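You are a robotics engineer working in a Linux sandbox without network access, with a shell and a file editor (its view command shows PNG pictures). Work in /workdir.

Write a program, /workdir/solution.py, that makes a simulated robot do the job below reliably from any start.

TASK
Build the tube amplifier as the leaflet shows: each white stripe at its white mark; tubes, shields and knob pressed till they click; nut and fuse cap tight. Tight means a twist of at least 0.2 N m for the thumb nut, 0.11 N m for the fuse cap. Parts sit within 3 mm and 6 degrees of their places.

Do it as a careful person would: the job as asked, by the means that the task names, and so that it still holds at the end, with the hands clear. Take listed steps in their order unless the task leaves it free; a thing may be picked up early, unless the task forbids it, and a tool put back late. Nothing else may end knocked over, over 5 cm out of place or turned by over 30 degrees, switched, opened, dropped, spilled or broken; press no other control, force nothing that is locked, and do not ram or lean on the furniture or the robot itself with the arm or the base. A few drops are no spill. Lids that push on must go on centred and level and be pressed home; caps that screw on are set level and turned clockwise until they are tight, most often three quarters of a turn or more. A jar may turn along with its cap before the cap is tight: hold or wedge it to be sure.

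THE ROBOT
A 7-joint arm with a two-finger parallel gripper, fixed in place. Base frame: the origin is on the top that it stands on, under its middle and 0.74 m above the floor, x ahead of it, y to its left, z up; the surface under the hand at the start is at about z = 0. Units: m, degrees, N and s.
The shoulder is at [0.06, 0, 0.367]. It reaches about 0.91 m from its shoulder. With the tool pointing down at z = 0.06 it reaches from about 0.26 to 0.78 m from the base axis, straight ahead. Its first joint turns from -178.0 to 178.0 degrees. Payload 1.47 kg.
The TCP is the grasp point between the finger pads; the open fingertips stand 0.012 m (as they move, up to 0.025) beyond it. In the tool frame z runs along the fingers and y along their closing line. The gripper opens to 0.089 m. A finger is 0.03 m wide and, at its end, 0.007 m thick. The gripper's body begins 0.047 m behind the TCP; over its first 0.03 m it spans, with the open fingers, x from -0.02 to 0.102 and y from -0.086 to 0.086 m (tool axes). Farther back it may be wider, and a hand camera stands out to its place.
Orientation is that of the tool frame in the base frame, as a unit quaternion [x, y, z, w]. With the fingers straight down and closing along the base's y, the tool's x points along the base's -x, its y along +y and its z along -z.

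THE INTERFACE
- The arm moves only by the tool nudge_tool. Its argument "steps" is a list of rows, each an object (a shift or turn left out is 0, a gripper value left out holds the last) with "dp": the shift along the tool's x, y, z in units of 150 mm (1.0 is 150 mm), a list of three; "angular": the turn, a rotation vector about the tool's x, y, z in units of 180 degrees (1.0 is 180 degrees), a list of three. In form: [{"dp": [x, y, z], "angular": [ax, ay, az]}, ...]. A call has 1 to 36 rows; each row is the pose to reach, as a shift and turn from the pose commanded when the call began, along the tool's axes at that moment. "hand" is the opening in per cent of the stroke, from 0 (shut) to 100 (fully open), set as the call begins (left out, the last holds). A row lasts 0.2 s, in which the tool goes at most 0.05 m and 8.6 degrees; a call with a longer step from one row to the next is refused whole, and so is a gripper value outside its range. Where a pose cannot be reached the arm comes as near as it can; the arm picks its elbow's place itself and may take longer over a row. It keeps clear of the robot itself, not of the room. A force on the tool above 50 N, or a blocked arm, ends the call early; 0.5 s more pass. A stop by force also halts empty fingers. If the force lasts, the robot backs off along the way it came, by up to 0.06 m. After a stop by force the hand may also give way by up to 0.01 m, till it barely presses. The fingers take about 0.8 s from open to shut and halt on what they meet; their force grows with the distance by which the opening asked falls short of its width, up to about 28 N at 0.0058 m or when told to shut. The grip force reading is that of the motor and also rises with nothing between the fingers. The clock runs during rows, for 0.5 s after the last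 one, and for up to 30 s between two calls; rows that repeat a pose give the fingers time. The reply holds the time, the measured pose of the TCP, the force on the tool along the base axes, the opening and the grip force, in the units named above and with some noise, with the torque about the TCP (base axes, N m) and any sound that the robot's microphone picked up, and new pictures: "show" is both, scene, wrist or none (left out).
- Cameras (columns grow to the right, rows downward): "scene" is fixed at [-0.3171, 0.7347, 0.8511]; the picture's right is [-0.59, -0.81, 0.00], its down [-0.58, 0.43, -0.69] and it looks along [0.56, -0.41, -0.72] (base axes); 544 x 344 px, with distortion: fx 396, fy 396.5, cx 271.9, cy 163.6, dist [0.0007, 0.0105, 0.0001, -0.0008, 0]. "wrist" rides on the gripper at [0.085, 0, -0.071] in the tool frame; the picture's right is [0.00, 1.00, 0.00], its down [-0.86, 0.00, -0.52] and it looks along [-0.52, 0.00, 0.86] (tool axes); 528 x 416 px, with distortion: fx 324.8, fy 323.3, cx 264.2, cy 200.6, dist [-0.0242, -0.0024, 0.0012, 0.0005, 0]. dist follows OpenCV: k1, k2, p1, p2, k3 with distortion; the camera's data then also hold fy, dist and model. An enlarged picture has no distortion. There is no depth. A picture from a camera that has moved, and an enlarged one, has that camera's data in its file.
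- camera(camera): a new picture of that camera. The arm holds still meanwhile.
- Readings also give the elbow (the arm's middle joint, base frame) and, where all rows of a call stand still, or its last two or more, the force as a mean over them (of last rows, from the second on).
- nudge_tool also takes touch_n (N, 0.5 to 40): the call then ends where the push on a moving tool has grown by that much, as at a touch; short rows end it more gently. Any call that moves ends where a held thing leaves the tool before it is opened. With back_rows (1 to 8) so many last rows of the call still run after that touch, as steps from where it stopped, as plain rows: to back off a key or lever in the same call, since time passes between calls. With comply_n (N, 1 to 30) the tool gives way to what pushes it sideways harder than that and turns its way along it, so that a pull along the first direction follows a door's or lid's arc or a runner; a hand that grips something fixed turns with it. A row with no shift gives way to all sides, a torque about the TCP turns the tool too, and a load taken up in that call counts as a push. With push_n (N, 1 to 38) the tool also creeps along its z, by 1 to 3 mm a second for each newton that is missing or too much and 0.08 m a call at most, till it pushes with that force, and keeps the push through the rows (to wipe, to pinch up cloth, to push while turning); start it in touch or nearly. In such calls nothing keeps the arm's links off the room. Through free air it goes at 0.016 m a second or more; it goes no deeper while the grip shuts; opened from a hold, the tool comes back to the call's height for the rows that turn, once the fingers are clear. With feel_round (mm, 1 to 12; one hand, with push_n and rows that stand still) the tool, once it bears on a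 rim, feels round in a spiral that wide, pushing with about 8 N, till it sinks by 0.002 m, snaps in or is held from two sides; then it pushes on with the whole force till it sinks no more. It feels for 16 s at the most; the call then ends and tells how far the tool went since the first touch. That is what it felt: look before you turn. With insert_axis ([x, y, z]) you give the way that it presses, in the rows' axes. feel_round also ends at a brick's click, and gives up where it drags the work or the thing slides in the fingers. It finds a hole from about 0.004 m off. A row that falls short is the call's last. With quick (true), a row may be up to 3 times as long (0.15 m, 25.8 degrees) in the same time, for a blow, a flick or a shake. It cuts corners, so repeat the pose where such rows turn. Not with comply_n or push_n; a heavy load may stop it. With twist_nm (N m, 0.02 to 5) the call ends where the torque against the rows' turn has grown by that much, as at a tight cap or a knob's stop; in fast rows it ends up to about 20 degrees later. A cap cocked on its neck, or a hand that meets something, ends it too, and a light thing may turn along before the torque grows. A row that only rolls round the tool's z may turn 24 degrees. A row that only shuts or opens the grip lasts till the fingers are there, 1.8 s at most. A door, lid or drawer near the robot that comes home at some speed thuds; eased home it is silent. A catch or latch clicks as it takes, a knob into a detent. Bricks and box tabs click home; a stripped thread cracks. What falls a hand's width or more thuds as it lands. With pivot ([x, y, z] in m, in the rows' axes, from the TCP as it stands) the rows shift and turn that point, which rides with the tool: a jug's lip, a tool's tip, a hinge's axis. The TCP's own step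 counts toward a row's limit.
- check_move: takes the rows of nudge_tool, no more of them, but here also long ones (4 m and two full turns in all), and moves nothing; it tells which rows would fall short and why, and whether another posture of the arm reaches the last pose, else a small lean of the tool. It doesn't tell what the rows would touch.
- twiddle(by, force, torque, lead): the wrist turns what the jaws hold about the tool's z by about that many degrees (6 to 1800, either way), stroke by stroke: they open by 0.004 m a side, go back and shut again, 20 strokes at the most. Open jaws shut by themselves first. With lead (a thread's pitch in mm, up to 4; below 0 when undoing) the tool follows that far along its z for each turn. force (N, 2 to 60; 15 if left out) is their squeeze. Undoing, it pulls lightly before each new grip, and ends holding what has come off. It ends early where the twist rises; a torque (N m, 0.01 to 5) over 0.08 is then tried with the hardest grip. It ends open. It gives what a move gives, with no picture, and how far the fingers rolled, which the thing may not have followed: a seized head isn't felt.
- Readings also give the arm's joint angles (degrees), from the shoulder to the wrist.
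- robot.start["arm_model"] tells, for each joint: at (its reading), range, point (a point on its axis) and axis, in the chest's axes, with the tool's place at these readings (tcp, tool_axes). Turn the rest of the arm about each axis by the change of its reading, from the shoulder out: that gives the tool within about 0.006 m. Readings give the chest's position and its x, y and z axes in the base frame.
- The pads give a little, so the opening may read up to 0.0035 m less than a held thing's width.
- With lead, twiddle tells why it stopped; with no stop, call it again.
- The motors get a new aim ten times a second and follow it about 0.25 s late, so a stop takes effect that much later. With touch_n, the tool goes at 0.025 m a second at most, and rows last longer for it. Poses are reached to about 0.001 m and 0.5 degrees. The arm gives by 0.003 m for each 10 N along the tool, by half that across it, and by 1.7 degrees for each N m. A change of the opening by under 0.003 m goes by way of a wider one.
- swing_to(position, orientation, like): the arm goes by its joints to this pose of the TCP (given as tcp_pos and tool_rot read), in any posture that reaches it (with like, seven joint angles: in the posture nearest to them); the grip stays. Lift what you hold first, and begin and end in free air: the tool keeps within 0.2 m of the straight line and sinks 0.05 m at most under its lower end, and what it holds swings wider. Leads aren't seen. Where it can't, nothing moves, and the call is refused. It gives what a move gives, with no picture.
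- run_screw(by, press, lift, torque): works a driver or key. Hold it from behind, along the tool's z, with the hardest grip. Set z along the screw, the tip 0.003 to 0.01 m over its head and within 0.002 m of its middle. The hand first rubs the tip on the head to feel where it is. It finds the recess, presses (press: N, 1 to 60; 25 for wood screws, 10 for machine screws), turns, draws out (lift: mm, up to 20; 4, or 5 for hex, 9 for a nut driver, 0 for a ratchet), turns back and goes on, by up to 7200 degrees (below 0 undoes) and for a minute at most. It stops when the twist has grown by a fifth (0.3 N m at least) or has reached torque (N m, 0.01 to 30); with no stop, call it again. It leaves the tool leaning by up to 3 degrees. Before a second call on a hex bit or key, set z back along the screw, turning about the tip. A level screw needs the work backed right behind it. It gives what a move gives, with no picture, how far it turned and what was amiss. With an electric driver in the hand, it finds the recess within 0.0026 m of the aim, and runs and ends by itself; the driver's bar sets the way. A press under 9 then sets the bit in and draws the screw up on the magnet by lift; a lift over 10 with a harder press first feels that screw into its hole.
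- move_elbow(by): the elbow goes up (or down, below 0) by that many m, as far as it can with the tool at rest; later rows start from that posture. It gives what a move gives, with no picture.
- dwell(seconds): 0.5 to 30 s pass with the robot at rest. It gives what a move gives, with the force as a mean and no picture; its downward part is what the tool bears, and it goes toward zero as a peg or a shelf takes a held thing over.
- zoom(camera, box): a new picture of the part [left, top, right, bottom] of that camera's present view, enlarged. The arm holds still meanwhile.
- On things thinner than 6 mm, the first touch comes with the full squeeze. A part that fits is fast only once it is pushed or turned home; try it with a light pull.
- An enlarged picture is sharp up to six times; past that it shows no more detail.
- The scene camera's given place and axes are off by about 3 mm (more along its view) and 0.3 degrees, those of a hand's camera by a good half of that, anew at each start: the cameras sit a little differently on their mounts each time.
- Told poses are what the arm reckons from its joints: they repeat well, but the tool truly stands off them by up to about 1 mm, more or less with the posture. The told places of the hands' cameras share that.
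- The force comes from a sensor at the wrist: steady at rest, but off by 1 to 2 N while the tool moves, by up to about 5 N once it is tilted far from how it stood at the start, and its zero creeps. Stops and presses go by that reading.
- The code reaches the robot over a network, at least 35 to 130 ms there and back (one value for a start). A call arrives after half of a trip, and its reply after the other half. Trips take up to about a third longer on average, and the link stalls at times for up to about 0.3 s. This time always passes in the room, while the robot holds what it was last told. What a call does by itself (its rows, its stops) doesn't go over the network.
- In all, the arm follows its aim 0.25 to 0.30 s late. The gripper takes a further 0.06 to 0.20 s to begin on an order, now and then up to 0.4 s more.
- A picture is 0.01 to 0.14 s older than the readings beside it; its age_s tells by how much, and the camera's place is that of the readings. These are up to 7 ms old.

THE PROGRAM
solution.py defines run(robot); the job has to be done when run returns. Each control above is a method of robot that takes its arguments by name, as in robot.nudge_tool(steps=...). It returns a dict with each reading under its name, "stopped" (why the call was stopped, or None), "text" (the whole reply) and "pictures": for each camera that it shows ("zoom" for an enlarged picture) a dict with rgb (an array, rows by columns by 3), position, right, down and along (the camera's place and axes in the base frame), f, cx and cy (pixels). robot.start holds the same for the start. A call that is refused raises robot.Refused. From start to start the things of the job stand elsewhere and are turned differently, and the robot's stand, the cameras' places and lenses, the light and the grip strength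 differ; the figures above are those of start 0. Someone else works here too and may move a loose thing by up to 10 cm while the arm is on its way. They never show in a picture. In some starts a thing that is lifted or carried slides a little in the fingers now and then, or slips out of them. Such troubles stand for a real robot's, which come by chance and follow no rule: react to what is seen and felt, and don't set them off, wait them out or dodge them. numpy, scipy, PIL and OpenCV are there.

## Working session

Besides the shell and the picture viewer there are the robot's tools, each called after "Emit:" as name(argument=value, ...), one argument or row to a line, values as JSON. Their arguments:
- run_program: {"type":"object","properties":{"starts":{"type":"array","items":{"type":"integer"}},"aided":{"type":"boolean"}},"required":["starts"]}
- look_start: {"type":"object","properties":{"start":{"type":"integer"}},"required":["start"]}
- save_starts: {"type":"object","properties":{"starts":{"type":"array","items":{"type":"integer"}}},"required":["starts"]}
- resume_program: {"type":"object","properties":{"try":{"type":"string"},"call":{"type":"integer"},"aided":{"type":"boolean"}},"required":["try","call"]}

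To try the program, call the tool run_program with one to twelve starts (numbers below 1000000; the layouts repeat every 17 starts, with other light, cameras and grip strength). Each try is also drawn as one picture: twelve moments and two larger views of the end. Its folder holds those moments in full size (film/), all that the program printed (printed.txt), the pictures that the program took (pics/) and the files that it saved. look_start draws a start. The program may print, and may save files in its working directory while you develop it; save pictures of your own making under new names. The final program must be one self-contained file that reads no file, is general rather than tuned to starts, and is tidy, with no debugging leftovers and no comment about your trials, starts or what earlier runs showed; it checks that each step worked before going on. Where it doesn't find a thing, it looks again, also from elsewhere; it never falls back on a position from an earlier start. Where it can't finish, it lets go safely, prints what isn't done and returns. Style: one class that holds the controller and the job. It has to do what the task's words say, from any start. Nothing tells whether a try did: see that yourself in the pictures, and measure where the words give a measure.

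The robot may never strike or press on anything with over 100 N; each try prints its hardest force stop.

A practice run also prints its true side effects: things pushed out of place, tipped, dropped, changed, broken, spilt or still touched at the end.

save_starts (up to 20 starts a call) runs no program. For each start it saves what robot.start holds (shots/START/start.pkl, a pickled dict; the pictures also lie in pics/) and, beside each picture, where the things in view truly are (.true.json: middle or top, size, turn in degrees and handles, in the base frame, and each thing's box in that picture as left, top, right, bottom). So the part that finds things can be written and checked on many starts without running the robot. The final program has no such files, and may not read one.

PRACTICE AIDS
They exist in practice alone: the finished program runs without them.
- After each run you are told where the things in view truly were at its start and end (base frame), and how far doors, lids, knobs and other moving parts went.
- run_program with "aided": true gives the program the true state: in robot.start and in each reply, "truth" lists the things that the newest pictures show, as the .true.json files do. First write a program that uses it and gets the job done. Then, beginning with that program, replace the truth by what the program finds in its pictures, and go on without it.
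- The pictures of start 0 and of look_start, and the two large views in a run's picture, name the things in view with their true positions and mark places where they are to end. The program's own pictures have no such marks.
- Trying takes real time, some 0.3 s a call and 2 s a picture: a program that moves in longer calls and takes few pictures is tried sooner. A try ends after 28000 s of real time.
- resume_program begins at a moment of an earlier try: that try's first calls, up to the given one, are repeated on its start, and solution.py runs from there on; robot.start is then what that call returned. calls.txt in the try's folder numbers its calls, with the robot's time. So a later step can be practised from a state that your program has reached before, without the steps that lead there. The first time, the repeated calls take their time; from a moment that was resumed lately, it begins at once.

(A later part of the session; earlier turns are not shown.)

```bash
cd /workdir; cat src/b_vision.py
```

```text
# ---------------------------------------------------------------- pictures

def project(view, points):
    """Pixel places of points, and their depths."""
    x, y, depth = np.moveaxis(apply(view.into, points), -1, 0)
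    depth = np.maximum(depth, 1e-3)
    return np.stack([x, y], -1) / depth[..., None] * view.focal + view.centre, depth


def sample(image, pixels, outside=0.):
    """The image's values at these pixel places."""
    flat = pixels.reshape(-1, 2).astype(np.float32)
    grid = np.resize(flat, (len(flat) // 1000 + 1, 1000, 2))
    values = cv2.remap(image, grid, None, cv2.INTER_LINEAR, borderValue=(outside,) * 4)
    values = values.reshape((-1,) + image.shape[2:])[:len(flat)]
    return values.reshape(pixels.shape[:-1] + image.shape[2:])


def told_frame(picture):
    frame = shift(*picture['position'])
    frame[:3, :3] = Rotation.from_matrix(
        np.column_stack([picture[key] for key in ('right', 'down', 'along')])).as_matrix()
    return frame


def make_view(picture, frame, wood):
    """A picture without distortion, taken from this frame. `wood` is the table's colour."""
    focal = np.array([picture['f'], picture.get('fy', picture['f'])])
    centre = np.array([picture['cx'], picture['cy']]) - .5
    rgb = np.asarray(picture['rgb'], np.float32)
    seen = np.ones(rgb.shape[:2], np.float32)
    if picture.get('dist') is not None:
        matrix = np.array([[focal[0], 0, centre[0]], [0, focal[1], centre[1]], [0, 0, 1]])
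        rgb, seen = (cv2.undistort(image, matrix, np.array(picture['dist'], float))
                     for image in (rgb, seen))
    red, green, blue = np.moveaxis(np.log(blur(rgb, .6) + 8), -1, 0)
    inside = cv2.erode(np.uint8(seen > .99), np.ones((5, 5)), borderValue=0)
    return Record(tone=np.float32(np.dstack([red - green, blue - green, green])), wood=wood,
                  frame=frame, into=inverse(frame), focal=focal, centre=centre,
                  size=np.array(seen.shape[::-1]), limit=np.float32(9 * inside), maps={})


def changed(record, **fields):
    return Record(**{**vars(record), **fields})


def sees(view, points):
    """Which points the view shows."""
    pixels, depths = project(view, points)
    return (.01 < depths) & (depths < sample(view.limit, pixels))


def blur(image, sigma):
    return cv2.GaussianBlur(image, (0, 0), sigma)


def mask_hand(view, tool, opening):
    """Mark the part of the view that the fingers hide."""
    tip = fingertip(opening)
    for side in (-1, 1):
        for sections in (((0, .007), (.022, .012), (.058, .028)), ((.055, .04), (.075, .045))):
            corners = [(x, side * (opening / 2 + y), tip - back) for back, thick in sections
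                       for x in (-.015, .016) for y in (-.001, thick)]
            outline = cv2.convexHull(np.int32(project(view, apply(tool, corners))[0]))
            cv2.fillConvexPoly(view.limit, outline, 0)
    view.limit = cv2.erode(view.limit, np.ones((5, 5)))


def mask_solids(view, solids):
    """The view with a note, at each pixel, of how far it sees before a solid is in the way."""
    columns, rows = np.meshgrid(*(np.arange(1.5, size, 4) for size in view.size))
    rays = np.dstack([(np.dstack([columns, rows]) - view.centre) / view.focal, 1 + 0 * rows])
    nearest = np.full(rows.shape, 9.)
    for solid in solids:
        local = solid.into @ view.frame
        half, ways = solid.half + [solid.corner, solid.corner, 0], rays @ local[:3, :3].T + 1e-9
        walls = [(side * half - local[:3, 3]) / ways for side in (-1, 1)]
        enter, leave = np.minimum(*walls).max(-1), np.maximum(*walls).min(-1)
        nearest = np.minimum(nearest, np.where((0 < enter) & (enter < leave), enter + .004, 9))
    nearest = cv2.resize(np.float32(nearest), view.limit.shape[::-1], interpolation=cv2.INTER_NEAREST)
    return changed(view, limit=np.minimum(view.limit, nearest), maps={})


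def edge_map(view, grain):
    """The view's edges as doubled directions, at a grain given in pixels, and its depth limit."""
    grain = 2 ** (max(round(2 * np.log2(grain)), -1) / 2)
    if grain not in view.maps:
        sigma = max(.7, grain / 2)
        tone = blur(view.tone, sigma)
        across, down = (cv2.Sobel(tone, -1, *order) * np.float32([2.5, 2, 1]) * sigma ** .5 / 8
                        for order in ((1, 0), (0, 1)))
        xx, yy, xy = dot(across, across), dot(down, down), dot(across, down)
        contrast = blur(xx + yy, 2 * sigma) + .035 ** 2
        edges = blur(np.dstack([xx - yy, 2 * xy]) / contrast[..., None], .8 * grain)
        view.maps = {**dict(list(view.maps.items())[-2:]),
                     grain: np.float32(np.dstack([edges, view.limit]))}
    return view.maps[grain]


# Shapes are given in millimetres. An edge sample is a row of: place, the stretch of edge that it
# stands for, and the normals of the two faces that meet there. A paint sample is a row of: place,
# normal, and how the colour differs from the table's wood (log of red and of blue over green).
WOOD = (.2, -.37)
GREY, BRASS, RED, BROWN, BEECH, CREAM = (
    (-.14, .27), (.11, -.7), (.55, .17), (.28, .1), (.08, 0), (-.07, .16))


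def edge(start, end, first=UP, second=UP, weight=1., count=6):
    stretch = (np.array(end) - start) / count
    return [[*(start + (k + .5) * stretch), *(weight * stretch), *first, *second]
            for k in range(count)]


def ring(radius, z, first=UP, second=None, weight=1., at=(0, 0), count=16):
    """A circle where a flat face meets the round side, or else the second face."""
    return [[*(radius * out + [*at, z]), *(weight * 2 * np.pi * radius / count * along), *first,
             *(out if second is None else second)]
            for out, along, _ in turn('z', np.arange(count) * 360 / count)[:, :3, :3].swapaxes(1, 2)]


def flanks(radius, low, high, weight=1.):
    """The outline of a round side, for an eye toward x."""
    return [row for y in (-radius, radius) for row in edge(
        (.09 * radius, y, low), (.09 * radius, y, high), (1, 0, 0), (1, 0, 0), weight, 5)]


def drum(radius, low, high, weight=1.):
    return (ring(radius, low, -UP, weight=weight) + flanks(radius, low, high, weight)
            + ring(radius, high, weight=weight))


def button(radius, height):
    """A drum with a groove under its bevelled top."""
    return (ring(radius, .3, -UP) + flanks(radius, .3, height - 2.6)
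            + ring(radius, height - 2.6, weight=.7) + ring(radius - .3, height - 1.3, weight=.5)
            + ring(radius - 1.3, height, UP, UP, .7))


def cuboid(size_x, size_y, low, high, at=(0, 0), weight=1.):
    half, rows = np.array([size_x, size_y, 0]) / 2, []
    for out, along, _ in turn('z', np.arange(0, 360, 90))[:, :3, :3].swapaxes(1, 2):
        first, last = ((out + side * along) * half + [*at, 0] for side in (-1, 1))
        rows += edge(first + high * UP, last + high * UP, out, UP, weight)
        rows += edge(first + low * UP, last + low * UP, out, -UP, weight / 2, 3)
        rows += edge(last + low * UP, last + high * UP, out, along, weight, 3)
    return rows


def top_paint(colour, radius, z, at=(0, 0), count=4, face=UP):
    return [[*(radius * out + [*at, z]), *face, *colour]
            for out in turn('z', 45 + np.arange(count) * 360 / count)[:, :3, 0]]


def side_paint(colour, radius, *heights):
    return [[*(radius * out + z * UP), *(out - .4 * np.array([1, 0, 0])), *colour]
            for z in heights for out in turn('z', [-35, 35])[:, :3, 0]]


def shape(edges, paint, key, is_round=True):
    """`key` is the height of a spot on the axis near which the thing always shows edges."""
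    edges, paint = np.array(edges, float), np.array(paint, float)
    edges[:, :6] /= 1000
    paint[:, :3] /= 1000
    return Record(edges=edges, paint=paint, key=key / 1000, is_round=is_round,
                  total=length(edges[:, 3:6]).sum())


def tube(glass, plate, micas, getter, base):
    edges = (drum(15.3, 13.6, 30) + flanks(glass, 39, getter[1] - 6, .4) + flanks(plate, *micas, .7)
             + flanks(9.5, 2, 13, .3) + ring(*getter, UP, -UP, 1.3))
    for z in micas:
        edges += ring(.855 * glass, z, UP, -UP, .6)
    paint = top_paint(GREY, 4, getter[1] + 3) + side_paint(GREY, 4, *np.linspace(*micas, 4)[1:3])
    return shape(edges, paint + side_paint(base, 15.4, 17, 24), 31)


def chassis_shape(taken=()):
    """The chassis without the mounts that are taken."""
    def is_free(at):
        return all(length(np.array(at) - 1000 * np.array(mount)) > 5 for mount in taken)

    edges, paint = cuboid(269, 158.4, 49.9, 50, (.5, 0), .4), []
    for x, y in 1000 * np.array(PARTS['tall tube'].mounts + PARTS['short tube'].mounts):
        edges += cuboid(4.3, 9.3, 49.9, 50, (x, y - 25.9))[::2]
        if is_free((x, y)):
            edges += ring(16.7, 63, UP, UP, 2, (x, y))
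            paint += top_paint(CREAM, 13, 63, (x, y))
    if is_free((46.8, -46.5)):
        edges += ring(8, 68.6, UP, UP, 2, (46.8, -46.5))
    size = (47, 61, 50, 104) if is_free((82.4, 35.8)) else (55, 69, 50, 108)
    edges += cuboid(*size, (82.4, 35.8), .3) + cuboid(4.3, 9.3, 49.9, 50, (105.2, -23))
    return shape(edges, paint + top_paint(GREY, 15, 50, (-52, 3)), 63, False)


def slots(radius, width, low, high):
    """Three long openings in a round side."""
    rows = []
    for out, along, _ in turn('z', [0, 120, 240])[:, :3, :3].swapaxes(1, 2):
        face, ends = out, [radius * out + z * UP for z in (low, high)]
        for side in (-width / 2 * along, width / 2 * along):
            rows += edge(ends[0] + side + 2 * UP, ends[1] + side - 2 * UP, face, face)
        for end in ends:
            rows += edge(end - width / 4 * along, end + width / 4 * along, face, face, 3, 2)
    return rows


def leaflet_shape():
    corners = np.array([(-210, -94, 0), (210, -94, 0), (210, 48, 265), (-210, 48, 265)])
    front = (0, -.88, .47)
    edges = [row for k in range(4) for row in edge(corners[k - 1], corners[k], front, UP, count=16)]
    paint = [[*(row[:3] + .04 * (corners.mean(0) - row[:3])), *front, *GREY] for row in edges]
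    return shape(edges, paint, 0, False)


SHAPES = {
    'cover': shape(cuboid(55, 69, 0, 57.6) + ring(3.6, 58, UP, UP, 2),
                   top_paint(RED, 24, 58, count=8), 58, False),
    'thumb nut': shape(drum(13.6, 3.5, 13.8) + ring(3.4, 13.8, UP, UP, count=8),
                       top_paint(BRASS, 8, 14) + top_paint(BRASS, 8, 0, face=-UP), 14),
    'fuse': shape(drum(3.1, .3, 6.8) + flanks(2.9, 7, 25) + drum(3.1, 24.9, 31.6),
                  top_paint(GREY, 0, 32, count=1) + side_paint(GREY, 2, 10, 20), 30),
    'fuse cap': shape(button(12.9, 25), top_paint(GREY, 7, 25) + side_paint(GREY, 12, 12), 25),
    'knob': shape(button(15.7, 18.2), top_paint(BROWN, 9, 18) + side_paint(BROWN, 15, 8), 18),
    'tall tube': tube(17.9, 10.1, (41, 84.2), (12.7, 97), BROWN),
    'short tube': tube(14.1, 6, (41.2, 56.5), (9.9, 70), GREY),
    'shield': shape(ring(19.9, 77.6) + ring(17, 78, UP, UP) + flanks(19.8, 0, 78, .5)
                    + ring(19.9, 0, -UP, weight=.5), top_paint(GREY, 18.4, 78, count=8), 78),
    'block': shape(cuboid(44, 44, 0, 14), top_paint(BEECH, 20, 14, count=8), 14, False),
    'holder': shape(cuboid(124, 124, 0, 18) + [row for x, y in RACKS['holder'].holes for row in
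                                               ring(9.8, 18, UP, UP, 1.5, (1e3 * x, 1e3 * y), 8)],
                    top_paint(BEECH, 22, 18, count=8) + top_paint(BEECH, 72, 18), 18, False),
    'socket': shape(ring(16.7, 63, UP, UP), top_paint(CREAM, 11, 63), 63),
    'chassis': chassis_shape(),
    'leaflet': leaflet_shape(),
}
# The edges that tell a fallen part's top from its foot, or a fuse from a pair of lines.
MARKS = {kind: shape(edges, top_paint(GREY, 0, 0), 0, kind not in ('cover', 'shield')) for kind, edges in {
    'cover': ring(3.6, 58, UP, UP, 5),
    'thumb nut': ring(7.7, 0, -UP, -UP) + ring(4.4, 0, -UP, -UP),
    'fuse': [row for z in (.2, 6.8, 25.2, 31.8) for row in ring(3, z)],
    'fuse cap': ring(9, 0, -UP, -UP),
    'knob': ring(4.7, 0, -UP, -UP) + ring(3.2, 1, -UP, -UP),
    'shield': slots(19.4, 8, 34, 66),
}.items()}
# The score of a thing in plain sight.
PLAIN = {'holder': .85, 'block': .85, 'cover': 1., 'thumb nut': 1., 'fuse': .4, 'fuse cap': 1.,
         'knob': .85, 'tall tube': .55, 'short tube': .55, 'shield': .95}


def match(form, frames, views, grain):
    """How well the views show the shape at each of these frames: by its edges, by its colours."""
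    if frames[..., 0, 0].size > 4000:
        chunks = np.array_split(frames.reshape(-1, 4, 4), frames[..., 0, 0].size // 3000 + 1)
        scores = np.hstack([match(form, chunk, views, grain) for chunk in chunks])
        return scores.reshape((2,) + frames.shape[:-2])
    stack, sums = frames.reshape(-1, 4, 4), np.zeros((4, frames[..., 0, 0].size))
    for view in views:
        pixels, depths = project(view, stack[:, :3, 3] + form.key * stack[:, :3, 2])
        near = (np.abs(pixels - view.size / 2) < view.size / 2
                + .04 * view.focal / np.maximum(depths, .1)[:, None]).all(-1) & (depths > .04)
        if not near.any():
            continue
        poses = stack[near]
        eyes = dot(poses[:, :3, :3].swapaxes(1, 2), (view.frame - poses)[:, None, :3, 3])
        if form.is_round:
            poses = poses @ turn('z', heading(eyes))
            eyes = np.c_[length(eyes[:, :2]), 0 * eyes[:, 1], eyes[:, 2]]
        lens = np.c_[np.diag(view.focal), view.centre]
        lens = np.float32(np.vstack([lens, UP]) @ (view.into @ poses)[:, :3]).swapaxes(0, 1)
        edges = edge_map(view, grain * view.focal[0] / np.median(depths[near]))

        def facing(places, normals):
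            return np.float32(eyes) @ np.float32(normals.T) > dot(places, normals)

        def look(image, places):
            x, y, depth = lens @ np.float32(np.c_[places, np.ones(len(places))].T)
            depth = np.maximum(depth, .01)
            x, y = x / depth, y / depth
            return x, y, depth, *cv2.split(cv2.remap(image, x, y, cv2.INTER_LINEAR))

        places, stretches, *normals = np.split(form.edges, 4, 1)
        x, y, depth, even, odd, limit = look(edges, places)
        dx, dy, dz = lens[..., :3] @ np.float32(stretches.T / view.focal[0])
        dx, dy = dx - x * dz, dy - y * dz
        size = np.sqrt(dx * dx + dy * dy) + 1e-9
        seen = (depth < limit) & (facing(places, normals[0]) | facing(places, normals[1]))
        sums[0, near] += (seen * (even * (dy * dy - dx * dx) - 2 * odd * dx * dy) / size).sum(1)
        sums[1, near] += (seen * size).sum(1)
        places, normals, colours = np.split(form.paint, [3, 6], 1)
        x, y, depth, red, blue, _ = look(view.tone, places)
        seen = (depth < cv2.remap(view.limit, x, y, cv2.INTER_NEAREST)) & facing(places, normals)
        red, blue = red - view.wood[0], blue - view.wood[1]
        a, b = np.float32(colours.T / dot(colours, colours))
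        alike = np.clip(1.5 * (red * a + blue * b), -.5, 1) - np.abs(red * b - blue * a).clip(.3, 1.3)
        sums[2, near] += (seen * (alike + .3)).sum(1)
        sums[3, near] += seen.sum(1)
    scores = sums[::2] / (sums[1::2] + [[.4 * form.total], [.2 * len(form.paint)]])
    return scores.reshape((2,) + frames.shape[:-2])


def refine(form, frames, views, freedom, grains, axes=None):
    """Fit a stack of frames to the views. Returns the frames and their scores.

    `freedom` holds the first steps along and about x, y and z, in the base's or in other `axes`.
    """
    random, axes = np.random.default_rng(0), np.eye(3) if axes is None else axes[:3, :3]
    pivots = shift(*(frames[:, :3, 3] + form.key * frames[:, :3, 2]).T)[:, None]
    steps = np.diag(np.r_[freedom[:3], np.radians(freedom[3:])])
    mean, spread = np.zeros((len(frames), 1, 6)), np.array([steps] * len(frames))
    count = 25 * np.count_nonzero(freedom)
    weights = np.log(count // 5 + .5) - np.log(np.arange(1, count // 5 + 1))
    weights = (weights / weights.sum())[:, None]

    def placed(changes):
        turns = spin((changes[..., 3:] @ axes.T).reshape(-1, 3)).reshape(changes.shape[:2] + (4, 4))
        return moved(pivots @ turns @ inverse(pivots) @ frames[:, None], changes[..., :3] @ axes.T)

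    for grain in np.repeat(grains, 3):
        trials = random.normal(size=(count, spread.shape[1])) @ spread
        edges, colours = match(form, placed(mean + trials), views, grain)
        order = np.argsort(-edges - .1 * colours, 1)[:, :len(weights), None]
        best = np.take_along_axis(trials, order, 1)
        mean = mean + (weights * best).sum(1, keepdims=True)
        spread = np.concatenate([.9 * np.sqrt(weights) * best, .4 * spread], 1)
    frames = placed(mean)[:, 0]
    return frames, match(form, frames, views, .001)


def resting_frames(kind, pose):
    """The ways in which a thing rests on a flat place, with its key spot over the origin."""
    form = SHAPES[kind]
    if pose == 'lying':
        spec, slope = PARTS[kind], 94 if kind == 'short tube' else 90
        sides = [(spec.width, 0)] + ([(spec.depth, 90)] if hasattr(spec, 'depth') else [])
        return np.vstack([shift(z=width / 2) @ turn('z', np.arange(0, 360, 10.)) @ turn('y', slope)
                          @ turn('z', roll) @ shift(z=-form.key) for width, roll in sides])
    frames = turn('z', np.arange(0, 1 if form.is_round else 180 if kind == 'cover' else 90, 9.))
    return frames @ shift(z=PARTS[kind].height) @ turn('x', 180) if pose == 'overturned' else frames


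def poses_of(kind, tidy):
    """The poses in which a thing can rest outside a rack: as it is laid out, or after a fall."""
    if kind in ('tall tube', 'short tube', 'fuse'):
        return {'tall tube': ['lying'], 'short tube': ['lying', 'standing'],
                'fuse': [] if tidy else ['lying']}[kind]
    return ['standing'] if tidy or kind in RACKS else ['standing', 'lying', 'overturned']


def likeness(thing):
    """How well the thing was seen: about 1 where it is truly there."""
    return (thing.scores[0] + .2 * thing.scores[1]) / PLAIN[thing.kind]


def busiest(places, views, count):
    """The places round which the views show most edges."""
    busy, seen = 0, .2
    for view in views:
        (pixels, depths), visible = project(view, places), sees(view, places)
        if visible.any():
            scale = view.focal[0] / np.median(depths[visible])
            energy = blur(length(edge_map(view, .001 * scale)[..., :2]), .011 * scale)
            busy, seen = busy + visible * sample(energy, pixels), seen + visible
    return np.argsort(-busy / seen + np.zeros(len(places)))[:count]


def detect(kind, pose, places, views, count):
    """The likeliest things of a kind that rest on these places."""
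    form, rests = SHAPES[kind], resting_frames(kind, pose)
    if kind in PARTS:
        keys = places + apply(rests[0], [form.key * UP])
        places = places[busiest(keys, views, max(len(places) // 10, 10000 // len(rests)))]
    elif kind in RACKS:
        places = places[::3]
    frames = shift(*places.T)[:, None] @ rests
    edges, colours = match(form, frames, views, .0025 if kind != 'holder' else .004)
    scores, chosen = edges + .12 * colours, []
    while len(chosen) < count and scores.max(initial=0) > 0:
        place, rest = np.unravel_index(scores.argmax(), scores.shape)
        chosen.append(frames[place, rest])
        alike = dot(rests[:, :3, 2], rests[rest, :3, 2]) > .8
        scores[np.ix_(length(places - places[place]) < .012, alike)] = 0
    if not chosen:
        return []
    frames, scores = refine(form, np.array(chosen), views,
                            [.002, .002, 0, 0, 0, 4 * (len(rests) > 1)], (.002, .001))
    return [Record(kind=kind, frame=frame, scores=score) for frame, score in zip(frames, scores.T)]


def settle(thing, views):
    """The thing as the views show it, shifted and turned a little on what it rests on."""
    form = SHAPES[thing.kind]
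    turning = 0 if form.is_round and abs(thing.frame[2, 2]) > .99 else 2
    frames, scores = refine(form, thing.frame[None], views, [.002, .002, 0, 0, 0, turning],
                            (.002, .001, .0005))
    return changed(thing, frame=frames[0], scores=scores[:, 0])


def find_grip(kind, tool, grip, view):
    """How a part sits between the pads, as it may have slid from `grip`, and its edge score."""
    ticks = np.linspace(-.008, .008, 33)
    x, z, pitch = map(np.ravel, np.meshgrid(ticks, ticks, np.linspace(-8, 8, 11)))
    grips = shift(x, 0, z) @ turn('y', pitch) @ grip
    edges, _ = match(SHAPES[kind], tool @ grips, [view], .0005)
    best = np.argmax(edges - 10 * np.hypot(x, z) - .00035 * np.abs(pitch) / PARTS[kind].height)
    return grips[best], edges[best]


def find_stripe(thing, views):
    """The turn about its axis that brings the thing's x to its white stripe, and the contrast."""
    yaws = np.arange(360.)
    outward = turn('z', yaws)[:, None, :3, 0]
    if thing.kind == 'knob':
        places, normals = outward * np.linspace(.008, .013, 6)[:, None] + .018 * UP, UP
    else:
        places, normals = outward * .0156 + np.linspace(.017, .029, 6)[:, None] * UP, outward
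    places, normals = apply(thing.frame, places), normals @ thing.frame[:3, :3].T
    total, weight = 0, .3
    for view in views:
        light = sample(view.tone[..., 2], project(view, places)[0])
        light = np.mean([np.roll(light, step, 0) for step in range(-4, 5)], 0)
        facing = dot(unit(view.frame[:3, 3] - places), normals)
        facing = np.clip(facing - .1, 0, 1) * sees(view, places)
        facing = np.minimum(np.roll(facing, 14, 0), np.roll(facing, -14, 0))
        beside = np.maximum(np.roll(light, 17, 0), np.roll(light, -17, 0))
        total, weight = total + (facing * (light - beside)).sum(1), weight + facing.sum(1)
    contrast = np.roll(total / weight, 180 - np.argmax(total / weight))
    peak = np.maximum(contrast - contrast.max() / 2, 0)[165:196]
    yaw = np.argmax(total / weight) + np.average(np.arange(-15, 16), weights=peak + 1e-9)
    return wrap(yaw), contrast.max()


def best_fit(form, frames, views, grain):
    """The best of many frames for a large thing that stands on the table, and its edge score."""
    frames = frames.reshape(-1, 4, 4)
    edges, colours = match(form, frames, views, grain)
    frames, scores = refine(form, frames[np.argsort(-edges - .1 * colours)[:12]], views,
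                            [grain, grain, 0, 0, 0, 1.5], (grain, grain / 2, .002))
    return frames[scores[0].argmax()], scores[0].max()


def find_chassis(views):
    """Search all round the robot for sockets, and fit the chassis to them."""
    ticks = np.arange(-.6, .6, .005)
    places = np.array([(x, y, 0) for x in ticks for y in ticks if .1 < np.hypot(x, y) < .6])
    sockets = np.array([thing.frame for thing in detect('socket', 'standing', places, views, 24)])
    mounts = np.array(PARTS['tall tube'].mounts + PARTS['short tube'].mounts)
    poses = turn('z', np.arange(0, 360, 3.))[:, None] @ shift(*-mounts.T)
    return best_fit(SHAPES['chassis'], sockets[:, None, None] @ poses, views, .004)


def follow_chassis(chassis, form, views):
    """Where the chassis stands now, close to where it stood or else farther off, and the score."""
    (frame,), ((score,), _) = refine(form, chassis[None], views, [.002, .002, 0, 0, 0, 1],
                                     (.002, .001, .0005))
    if score > .35:
        return frame, score
    ticks = np.arange(-.1, .101, .007)
    places = shift(*np.meshgrid(ticks, ticks))[..., None, :, :]
    return best_fit(form, chassis @ places @ turn('z', np.arange(-24, 25, 3)), views, .004)


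def find_leaflet(views, table):
    ticks = np.arange(-.2, .2, .01)
    places = shift(*np.meshgrid(ticks, .25 + ticks / 2))[..., None, :, :]
    return best_fit(SHAPES['leaflet'], table @ places @ turn('z', np.arange(-12, 13, 2)), views, .008)


def camera_correction(views, chassis):
    """How the hand camera truly sits on its mount, from views of the chassis at rest.

    Returns that as a frame in the camera's told axes, and the frame of the chassis.
    """
    rows = [np.c_[np.zeros((6, 2)), np.diag([1 / .003] * 3 + [1 / .003] * 3), np.zeros(6)]]
    spot, yaws = shift(-.05, 0, .06), []
    for view in views:
        if not sees(view, apply(chassis @ spot, [(-.04, 0, 0), (.04, 0, 0), (0, .04, 0)])).all():
            continue
        (frame,), (edges, _) = refine(SHAPES['chassis'], chassis[None], [view],
                                      [.004, .004, .002, 0, 0, 1], (.003, .0015, .0007, .0004))
        if edges > .5:
            seen, axes = (view.into @ frame @ spot)[:3, 3], view.into[:3, :3]
            weight = (np.eye(3) - .75 * np.outer(unit(seen), unit(seen))) / (.001 * seen[2])
            rows.append(weight @ np.c_[axes[:, :2], -np.eye(3), np.cross(np.eye(3), seen),
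                                       axes @ ((frame - chassis) @ spot)[:3, 3]])
            yaws.append(heading((inverse(chassis) @ frame)[:3, 0]))
    if len(yaws) < 3:
        raise RuntimeError('the chassis is not seen well enough')
    rows = np.vstack(rows)
    fit = np.linalg.lstsq(rows[:, :-1], rows[:, -1], rcond=None)[0]
    return (shift(*fit[2:5]) @ spin(fit[5:]),
            shift(*fit[:2]) @ chassis @ spot @ turn('z', np.median(yaws)) @ inverse(spot))


def wood_colour(view, table):
    """The colour that the camera gives to the table top."""
    ticks = np.arange(-.45, .45, .01)
    places = apply(table, [(x, y / 2, 0) for x in ticks for y in ticks])
    colours = sample(view.tone, project(view, places[sees(view, places)])[0])[:, :2]
    return np.median(colours[colours[:, 1] <= np.median(colours[:, 1])], 0)


def blocked(points, eye, solids):
    """Which points are hidden from the eye."""
    steps = np.geomspace(.002, .3, 36)[:, None, None]
    way = eye - points
    rays = points + np.minimum(steps, length(way)[:, None] - .03) * unit(way)
    hidden = np.zeros(len(points), bool)
    for solid in solids:
        hidden |= (distance(rays, solid) < -.0005).any(0)
    return hidden


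def find_table(views, chassis):
    """The frame of the table top, which carries the chassis near its middle."""
    step = .005
    ticks = np.arange(-120, 121) * step
    grid = np.stack([*np.meshgrid(ticks, ticks), np.zeros((len(ticks),) * 2)], -1)
    warmth = [blur(np.exp(view.tone[..., 2]) * (view.tone[..., 0] - 2 * view.tone[..., 1]), 1)
              for view in views]
    best = (-np.inf, None)
    for yaw in range(-36, 37):
        frame, profiles = chassis @ turn('z', yaw), np.zeros((2, len(ticks) - 4))
        for view, image in zip(views, warmth):
            top = sample(image, project(view, apply(frame, grid))[0], np.nan)
            for profile, part in zip(profiles, (top, top.T)):
                profile += np.nan_to_num(part[:, :-4] - part[:, 4:]).clip(-30, 30).sum(0)
        score, middle = 0, []
        for profile, size in zip(profiles, TABLE):
            span = round(size / step)
            centres = ticks[2:-2 - span] + size / 2
            fit = np.where(np.abs(centres) < .1, profile[span:] - profile[:-span], -np.inf)
            score += fit.max()
            middle.append(centres[fit.argmax()])
        best = max(best, (score, frame @ shift(*middle)), key=lambda entry: entry[0])
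    return best[1]
```

```bash
cd /workdir; sed -n 1,430p src/c_builder.py
```

```text
# ---------------------------------------------------------------- the controller and the job

class AmplifierBuilder:
    """Holds what is known of the table, drives the arm and works through the leaflet."""

    def __init__(self, robot):
        self.robot = robot
        self.chassis = self.table = self.leaflet = None
        self.loose, self.fitted, self.mistaken, self.out_of_reach = [], [], [], []
        self.held = self.grip = None
        self.clicked, self.tidy = False, True
        self.read(robot.start)
        picture = robot.start['pictures']['wrist']
        self.camera, self.wood = inverse(self.tool) @ told_frame(picture), WOOD
        self.lens = make_view(picture, self.camera, WOOD)

    # ------------------------------------------------------------ the arm

    def read(self, reply):
        self.reply = reply
        self.tool = shift(*reply['tcp_pos'])
        self.tool[:3, :3] = Rotation.from_quat(reply['tool_rot']).as_matrix()
        self.clicked |= any(text.startswith('heard') and 'snap' in text
                            for text in reply['text'].splitlines())
        if self.held and reply['opening'] < .3 * PARTS[self.held.kind].width:
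            self.forget(self.held)
            self.held, self.tidy = None, False
            raise RuntimeError('it slipped out of the fingers')

    @staticmethod
    def rows(origin, frames):
        return [{'dp': (step[:3, 3] / .15).tolist(),
                 'angular': (rotation_vector(step) / np.pi).tolist()}
                for step in inverse(origin) @ frames]

    @staticmethod
    def pace(path, stride, angle):
        """Frames along the path that lie at most a stride and an angle apart."""
        steps = inverse(path[:-1]) @ path[1:]
        effort = np.maximum(length(steps[:, :3, 3]) / stride,
                            np.degrees(length(rotation_vector(steps))) / angle) + 1e-9
        total = np.r_[0, np.cumsum(effort)]
        places = np.interp(np.linspace(0, total[-1], int(total[-1]) + 2)[1:], total,
                           np.arange(len(path)))
        index = np.minimum(places.astype(int), len(steps) - 1)
        share = (places - index)[:, None]
        return (path[index] @ shift(*(share * steps[index, :3, 3]).T)
                @ spin(share * rotation_vector(steps[index])))

    def follow(self, path, stride=.04, angle=8, **options):
        """Move along a path that begins at the tool. Returns why it stopped, or None."""
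        frames, origin = self.pace(np.asarray(path), stride, angle), path[0]
        for batch in np.array_split(frames, (len(frames) + 35) // 36):
            self.read(self.robot.nudge_tool(steps=self.rows(origin, batch), **options))
            origin = batch[-1]
            if self.reply['stopped']:
                return self.reply['stopped']
        return None

    def move(self, goal, stride=.03, **options):
        return self.follow([self.tool, goal], stride, **options)

    def fingers(self, opening):
        if opening > 0:
            self.held = None
        self.read(self.robot.nudge_tool(steps=[{}], hand=percent(opening)))

    def ask(self, frames):
        """What the arm says about going through these frames from where it is."""
        try:
            return self.robot.check_move(steps=self.rows(self.tool, frames))['text']
        except self.robot.Refused:
            return ''

    def can_follow(self, path):
        frames = self.pace(np.array([self.tool, *path]), .02, 8)
        chosen = np.linspace(0, len(frames) - 1, min(len(frames), 36)).round().astype(int)
        return 'would fall short' not in self.ask(frames[chosen])

    def has_posture(self, tool):
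        answer = self.ask(tool[None])
        return 'would fall short' not in answer or 'another posture of the arm reaches' in answer

    def require_reach(self, tool):
        if not self.can_follow([tool]):
            self.out_of_reach.append(tool)
            raise RuntimeError('the arm does not reach there')

    def swing(self, tool, joints):
        """Go by the joints, which also brings the elbow back up. Returns False if refused."""
        try:
            self.read(self.robot.swing_to(
                position=tool[:3, 3].tolist(), like=joints.tolist(),
                orientation=Rotation.from_matrix(tool[:3, :3]).as_quat().tolist()))
        except self.robot.Refused:
            return False
        if self.reply['stopped']:
            raise RuntimeError('the arm met something')
        return True

    def route(self, start, goal, spheres):
        """The safest short way: up, a swing of the joints, and down. None where there is none."""
        solids = self.surroundings(self.held, margin=.035)
        for _ in range(5):
            ends = risk(np.array([start, goal]), spheres, solids, 12).max()
            if np.isfinite(ends):
                break
            spheres = spheres - [0, 0, 0, .005]
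        ends = min(ends, 40)
        best = Record(cost=np.inf)
        for rise, pull, level in itertools.product((0, .04, .08, .13, .2), (0, .5, 1), (1, 0)):
            effort = 5 * rise + .6 * pull + .1 * (1 - level)
            if effort >= best.cost:
                continue
            tops = []
            for end in (start, goal):
                outward = (end[:3, 3] - SHOULDER) * [1, 1, 0]
                lift = rise + level * (max(start[2, 3], goal[2, 3]) - end[2, 3])
                tops.append(moved(end, lift * UP + pull * (.38 * unit(outward) - outward)))
            joints = np.linspace(*map(joints_for, tops), 41)
            across = np.array([tops[0], *forward(joints[1:-1]), tops[1]])
            path = np.vstack([line(start, tops[0], 10), across, line(tops[1], goal, 10)])
            away = length(path[:, :3, 3] - start[:3, 3]) > .02
            away |= length(path[:, :3, 0] - start[:3, 0]) > .2
            wide = np.abs(joints[0] - joints[-1]).max() > 30
            cost = (effort + 2 * (wide and joints[:, 3].max() > 164)
                    + max(risk(path, spheres, solids, 12)[away].max(initial=0) - ends, 0))
            if cost < best.cost:
                best = Record(cost=cost, across=across, joints=joints, wide=wide)
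        return best if np.isfinite(best.cost) else None

    def travel(self, goal, opening=None):
        """Go to a frame in free air, with the fingers set to `opening` on the way."""
        spheres = self.spheres() if opening is None else np.vstack([self.spheres(),
                                                                    hand_spheres(opening)])
        way = self.route(self.tool, goal, spheres)
        if way is None:
            raise RuntimeError('the way is not free')
        options = {} if opening is None else {'hand': percent(opening)}
        rest = list(way.across)
        if way.wide or abs(self.reply['joint angles'][2]) > 30:
            if options or apart(self.tool, rest[0]) > .005:
                self.move(rest[0], .04, **options)
                options = {}
            chord = line(rest[0], rest[-1], 41)
            for stage in (20, 40) if length((way.across - chord)[:, :3, 3]).max() > .15 else (40,):
                if self.swing(way.across[stage], way.joints[stage]):
                    rest = list(way.across[stage + 1:])
        if rest or apart(self.tool, goal) > .005:
            self.follow([self.tool, *rest, goal], **options)
        if apart(self.tool, goal) > .015:
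            self.out_of_reach.append(goal)
            raise RuntimeError('the arm did not get there')

    # ------------------------------------------------------------ the surroundings

    def surroundings(self, *without, margin=0.):
        """Everything that the arm has to keep clear of, by at least `margin` if it can."""
        solids = STAND + [solid_of(thing) for thing in self.loose + self.fitted
                          if not any(thing is other for other in without)]
        solids += [prism(self.table, *TABLE, -.1, 0, margin=.002),
                   prism(self.table @ shift(x=TABLE[0] / 2 + .51), 1, 3, -1, 2, margin=.025),
                   prism(self.table @ shift(y=TABLE[1] / 2 + .51), 3, 1, -1, 2, margin=.025)]
        solids += chassis_solids(self.chassis)
        if self.leaflet is not None:
            card = self.leaflet @ shift(y=-.094) @ turn('x', -28)
            solids += [prism(card @ shift(y=.01), .42, .02, 0, .3, margin=.02),
                       prism(self.leaflet, .42, .19, 0, .004, margin=.004)]
        return [changed(solid, margin=max(solid.margin, margin)) for solid in solids]

    def covers(self, point):
        """The solids that can hide a thing whose middle is at this point."""
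        return [solid for solid in self.surroundings() if distance(point[None], solid)[0] > 0]

    def spheres(self):
        """The hand as it is now, with what it holds."""
        if self.held:
            return laden_spheres(PARTS[self.held.kind], self.grip)
        return hand_spheres(self.reply['opening'])

    # ------------------------------------------------------------ looking

    def picture(self, point=None, size=None):
        """The hand camera's view: whole, or enlarged to show `size` round a point."""
        if point is None:
            picture = self.robot.camera(camera='wrist')['pictures']['wrist']
        else:
            lens = self.lens
            pixel, depth = project(lens, apply(inverse(self.tool), [point]))
            half = lens.size / 2 * np.clip(size / depth * lens.focal[0] / lens.size[1], 1 / 6, .99)
            centre = np.clip(pixel[0], half + .1, lens.size - half - .1)
            box = np.r_[centre - half, centre + half].tolist()
            picture = self.robot.zoom(camera='wrist', box=box)['pictures']['zoom']
        view = make_view(picture, self.tool @ self.camera, self.wood)
        if not self.held:
            mask_hand(view, self.tool, self.reply['opening'])
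        return view

    def scene_picture(self):
        picture = self.robot.camera(camera='scene')['pictures']['scene']
        return make_view(picture, told_frame(picture), WOOD)

    def close_up(self, part):
        """An enlarged view of the part, without what other things hide."""
        view = self.picture(middle(part), .7 * PARTS[part.kind].height + .05)
        return mask_solids(view, self.covers(middle(part)))

    def look_at(self, point, reach, slants=(22, 32), side=None, spread=40):
        """Bring the hand camera to a free place from which it sees the point.

        The camera stands `reach` away, toward the heading `side` where one is given.
        """
        yaw, slant, lean = map(np.ravel, np.meshgrid(np.arange(0, 360, 15.), slants,
                                                     (-25, -12, 0, 12, 25, 40)))
        outward = turn('z', heading(point - SHOULDER))
        tools = outward @ turn('y', -lean) @ inverse(outward) @ turn('z', yaw) @ turn('x', 180)
        eyes = point + reach * (turn('z', yaw) @ turn('y', slant))[:, :3, 2]
        tools = moved(tools, eyes - (tools @ self.camera)[:, :3, 3])
        seen = apply(inverse(tools @ self.camera), [point])[:, 0]
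        off_axis = np.degrees(np.arccos(unit(seen)[:, 2]))
        cost = risk(tools, hand_spheres(LOOKING), self.surroundings(margin=.03))
        cost += (off_axis / 20) ** 2 + (lean / 40) ** 2
        cost += np.degrees(length(rotation_vector(inverse(self.tool) @ tools))) / 120
        cost[(off_axis > 26) | (seen[:, 1] > .3 * seen[:, 2])] = np.inf
        if side is not None:
            cost += 3 * (wrap(yaw - side) / spread) ** 2
        covers, attempts = self.covers(point), 0
        for index in np.argsort(cost)[:min(np.isfinite(cost).sum(), 60)]:
            if blocked(point[None], eyes[index], covers)[0] or self.is_banned(tools[index]):
                continue
            try:
                self.travel(tools[index], LOOKING)
                return True
            except RuntimeError:
                attempts += 1
                if attempts == 4:
                    break
        return False

    def sweep(self, places, reach):
        """Views from above that together show each of the places twice, as far as that can be."""
        cells = np.unique(np.round(places / .04), axis=0) * .04 + .02 * UP
        gaps, views, wanted = length(cells[:, None] - cells), [], np.full(len(cells), 2.)
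        while wanted.sum() > .04 * len(cells) and len(views) < min(3 + len(cells) / 20, 14):
            worth = (gaps < .4 * reach) @ wanted / (1 + length(cells - self.tool[:3, 3]))
            aim = np.argmax(worth * (wanted > 0))
            side = None if wanted[aim] > 1 else heading(self.tool[:3, 0]) + 90
            if self.look_at(cells[aim], reach, (8, 16, 24, 36), side, 120):
                views.append(self.picture())
                wanted -= sees(mask_solids(views[-1], self.surroundings()), cells)
            wanted = np.maximum(wanted - .5 * (gaps[aim] < .07), 0)
        return views

    # ------------------------------------------------------------ finding things

    def survey(self):
        """Find the chassis, the table and the leaflet, true up the hand camera, and take stock."""
        views = [self.scene_picture()]
        self.move(moved(self.tool, (.42 - self.tool[2, 3]) * UP), .04)
        self.chassis, score = find_chassis(views)
        if score < .4:
            self.chassis, score = find_chassis([self.scene_picture(), self.picture()])
        home = turn('z', heading(self.chassis[:3, 3] - SHOULDER)) @ shift(.32, 0, .42)
        home = moved(home @ turn('x', 180), SHOULDER * [1, 1, 0])
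        if not self.swing(home, joints_for(home)):
            self.move(home)
        views += [self.scene_picture(), self.picture()]
        self.chassis, score = follow_chassis(self.chassis, SHAPES['chassis'], views[2:])
        if score < .4:
            self.chassis, score = find_chassis(views[1:])
        self.table = find_table(views, self.chassis)
        self.wood = wood_colour(views[2], self.table)
        self.leaflet, _ = find_leaflet(views[1:], self.table)
        close = self.chassis_views()
        places = self.resting_places()
        places = places[places[:, 2] < .005]
        views = self.sweep(places, .36)
        correction, self.chassis = camera_correction(close + views, self.chassis)
        self.camera = self.camera @ correction
        views = [changed(view, frame=view.frame @ correction, into=inverse(view.frame @ correction))
                 for view in views]
        self.take_stock(views, places, .65)

    def chassis_views(self):
        """Close views of the deck from three sides."""
        spot, views = apply(self.chassis, [(-.05, 0, .063)])[0], []
        for side in (-110, 0, 110):
            if self.look_at(spot, .21, (25,), heading(spot - SHOULDER) + side):
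                views += [self.picture(spot, .16), self.picture()]
        return views

    def check_chassis(self, views):
        """Note where the views show the chassis. Returns how far that lies from where it was."""
        solids = STAND + chassis_solids(self.chassis)[1:] + [solid_of(part) for part in self.fitted]
        if self.held:
            solids.append(solid_of(changed(self.held, frame=self.tool @ self.grip)))
        form = chassis_shape([part.mount for part in self.fitted])
        before = self.chassis
        frame, score = follow_chassis(before, form, [mask_solids(view, solids) for view in views])
        print('chassis', round(score, 2), (inverse(before) @ frame)[:2, 3] * 1000, round(heading((inverse(before) @ frame)[:3, 0]), 2))
        if score > .45:
            for part in self.fitted:
                part.frame = frame @ inverse(before) @ part.frame
            self.chassis = frame
        return apart(before, self.chassis)

    def resting_places(self, centre=SHOULDER, radius=.8):
        """A fine grid of the places round a centre on which something can lie within reach."""
        x, y = np.meshgrid(*(np.arange(-size / 2 + .012, size / 2 - .01, .004) for size in TABLE))
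        places = apply(self.table, np.c_[x.ravel(), y.ravel(), 0 * x.ravel()])
        places = places[(length((places - centre)[:, :2]) < radius)
                        & (length((places - SHOULDER)[:, :2]) < .8)
                        & (distance(places + .08 * UP, UNDER_STAND) > 0)]
        x, y, _ = np.abs(apply(inverse(self.leaflet) , places) - [0, .2, 0]).T
        places = places[(x > .21) | (y > .29)]
        racks = [solid_of(thing) for thing in self.loose if thing.kind in RACKS]
        for solid in racks + chassis_solids(self.chassis)[:1]:
            places[distance(places + .005 * UP, solid) < 0, 2] = 2 * solid.half[2]
        return places

    def missing(self):
        """The kinds of which not all things are known."""
        known = [thing.kind for thing in self.loose + self.fitted]
        return [kind for kind, spec in THINGS.items()
                if known.count(kind) < (len(spec.mounts) if kind in PARTS else 1)]

    def forget(self, thing):
        self.loose = [other for other in self.loose if other is not thing]

    def holes(self, kind):
        """The places in the known racks where a part of this kind can stand."""
        return np.array([apply(rack.frame, [(*hole, spec.floor)])[0] for name, spec in RACKS.items()
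                         for rack in self.loose if rack.kind == name and kind in spec.kinds
                         for hole in spec.holes]).reshape(-1, 3)

    def has_room(self, thing):
        """Whether the thing can be there without running into what is known already."""
        spec = THINGS[thing.kind]
        core = apply(thing.frame, np.outer([.5, .7, .85] if is_upright(thing.frame) else
                                           [.2, .4, .6, .8], spec.height * UP))
        room = min(distance(core, solid).min() for solid in self.surroundings())
        return room > min(spec.width, spec.height) / 4

    def take_stock(self, views, places, least):
        """Add the missing things that the views show with at least this likeness."""
        def worth(thing):
            doubted = sum(other.kind == thing.kind and apart(other.frame, thing.frame) < .008
                          for other in self.mistaken)
            return likeness(thing) - .2 * doubted

        for group in (RACKS, PARTS):
            masked, found = [mask_solids(view, self.surroundings()) for view in views], []
            for kind in [kind for kind in self.missing() if kind in group]:
                for pose in poses_of(kind, self.tidy):
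                    found += detect(kind, pose, places, masked, 8)
                if len(self.holes(kind)):
                    found += detect(kind, 'standing', self.holes(kind), masked, 4)
            for thing in sorted(found, key=worth, reverse=True):
                if thing.kind in self.missing() and worth(thing) > least and self.has_room(thing):
                    self.loose.append(thing)
            del masked

    def search(self, centre):
        """Look round a place, and ever farther from it, until all things are known again."""
        for radius, reach, least in ((.13, .28, .75), (.3, .33, .7), (1.5, .36, .58)):
            places = self.resting_places(centre, radius)
            views = self.sweep(places, reach) if len(places) else []
            for thing in self.loose:
                masked = [mask_solids(view, self.surroundings(thing)) for view in views]
                top = middle(thing) + THINGS[thing.kind].height / 3 * UP
                if (length((top - centre)[:2]) < radius and any(sees(view, [top])[0] for view in masked)
                        and likeness(settle(thing, masked)) < .7):
                    self.forget(thing)
            if views:
                self.take_stock(views, self.resting_places(centre, radius + .03), least)
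            print('search', radius, len(views), self.missing())
            if not self.missing():
                return

    def inspect(self, part):
        """Measure the part from close by. Where it is not there, search and return False."""
        striped = hasattr(PARTS[part.kind], 'mark') and is_upright(part.frame)
        tube = striped and part.kind != 'knob'
        views, side = [], None
        for _ in range(5):
            if self.look_at(middle(part), *((.22, (35, 45)) if tube else (.19, (22, 32))), side):
                views.append(self.close_up(part))
            side = heading(self.tool[:3, 0]) + 130
            if len(views) < 2:
                continue
            fit = settle(part, views)
            print('inspect', part.kind, fit.scores, (fit.frame - part.frame)[:3, 3] * 1000)
            if fit.scores[0] < .2:
                break
            part.frame = fit.frame
            if not striped:
                return True
            yaw, contrast = find_stripe(part, views)
            print('stripe', round(yaw + heading(part.frame[:3, 0]), 1), round(contrast, 2))
            if contrast > .45:
                part.frame = part.frame @ turn('z', yaw)
                return True
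        self.forget(part)
        self.mistaken.append(part)
        self.search(middle(part))
        return False

    def locate(self, kind):
        """A loose part of this kind, measured from close by."""
        def priority(part):
            on_deck = distance(middle(part)[None] * [1, 1, 0], chassis_solids(self.chassis)[0])[0] < .02
            return on_deck, is_upright(part.frame)

        for _ in range(4):
            if not any(thing.kind == kind for thing in self.loose):
                self.search(self.tool[:3, 3])
            part = max((thing for thing in self.loose if thing.kind == kind), key=priority, default=None)
            if part is None:
                break
            if self.inspect(part):
                return part
        raise RuntimeError('it is nowhere to be seen')

    def check_place(self, part):
        """From over the part: note where it is, and return whether it has stayed there."""
        fit = settle(part, [self.close_up(part)])
        print('place', part.kind, fit.scores, (fit.frame - part.frame)[:3, 3] * 1000)
        if fit.scores[0] < .15 or apart(fit.frame, part.frame) > .005:
```

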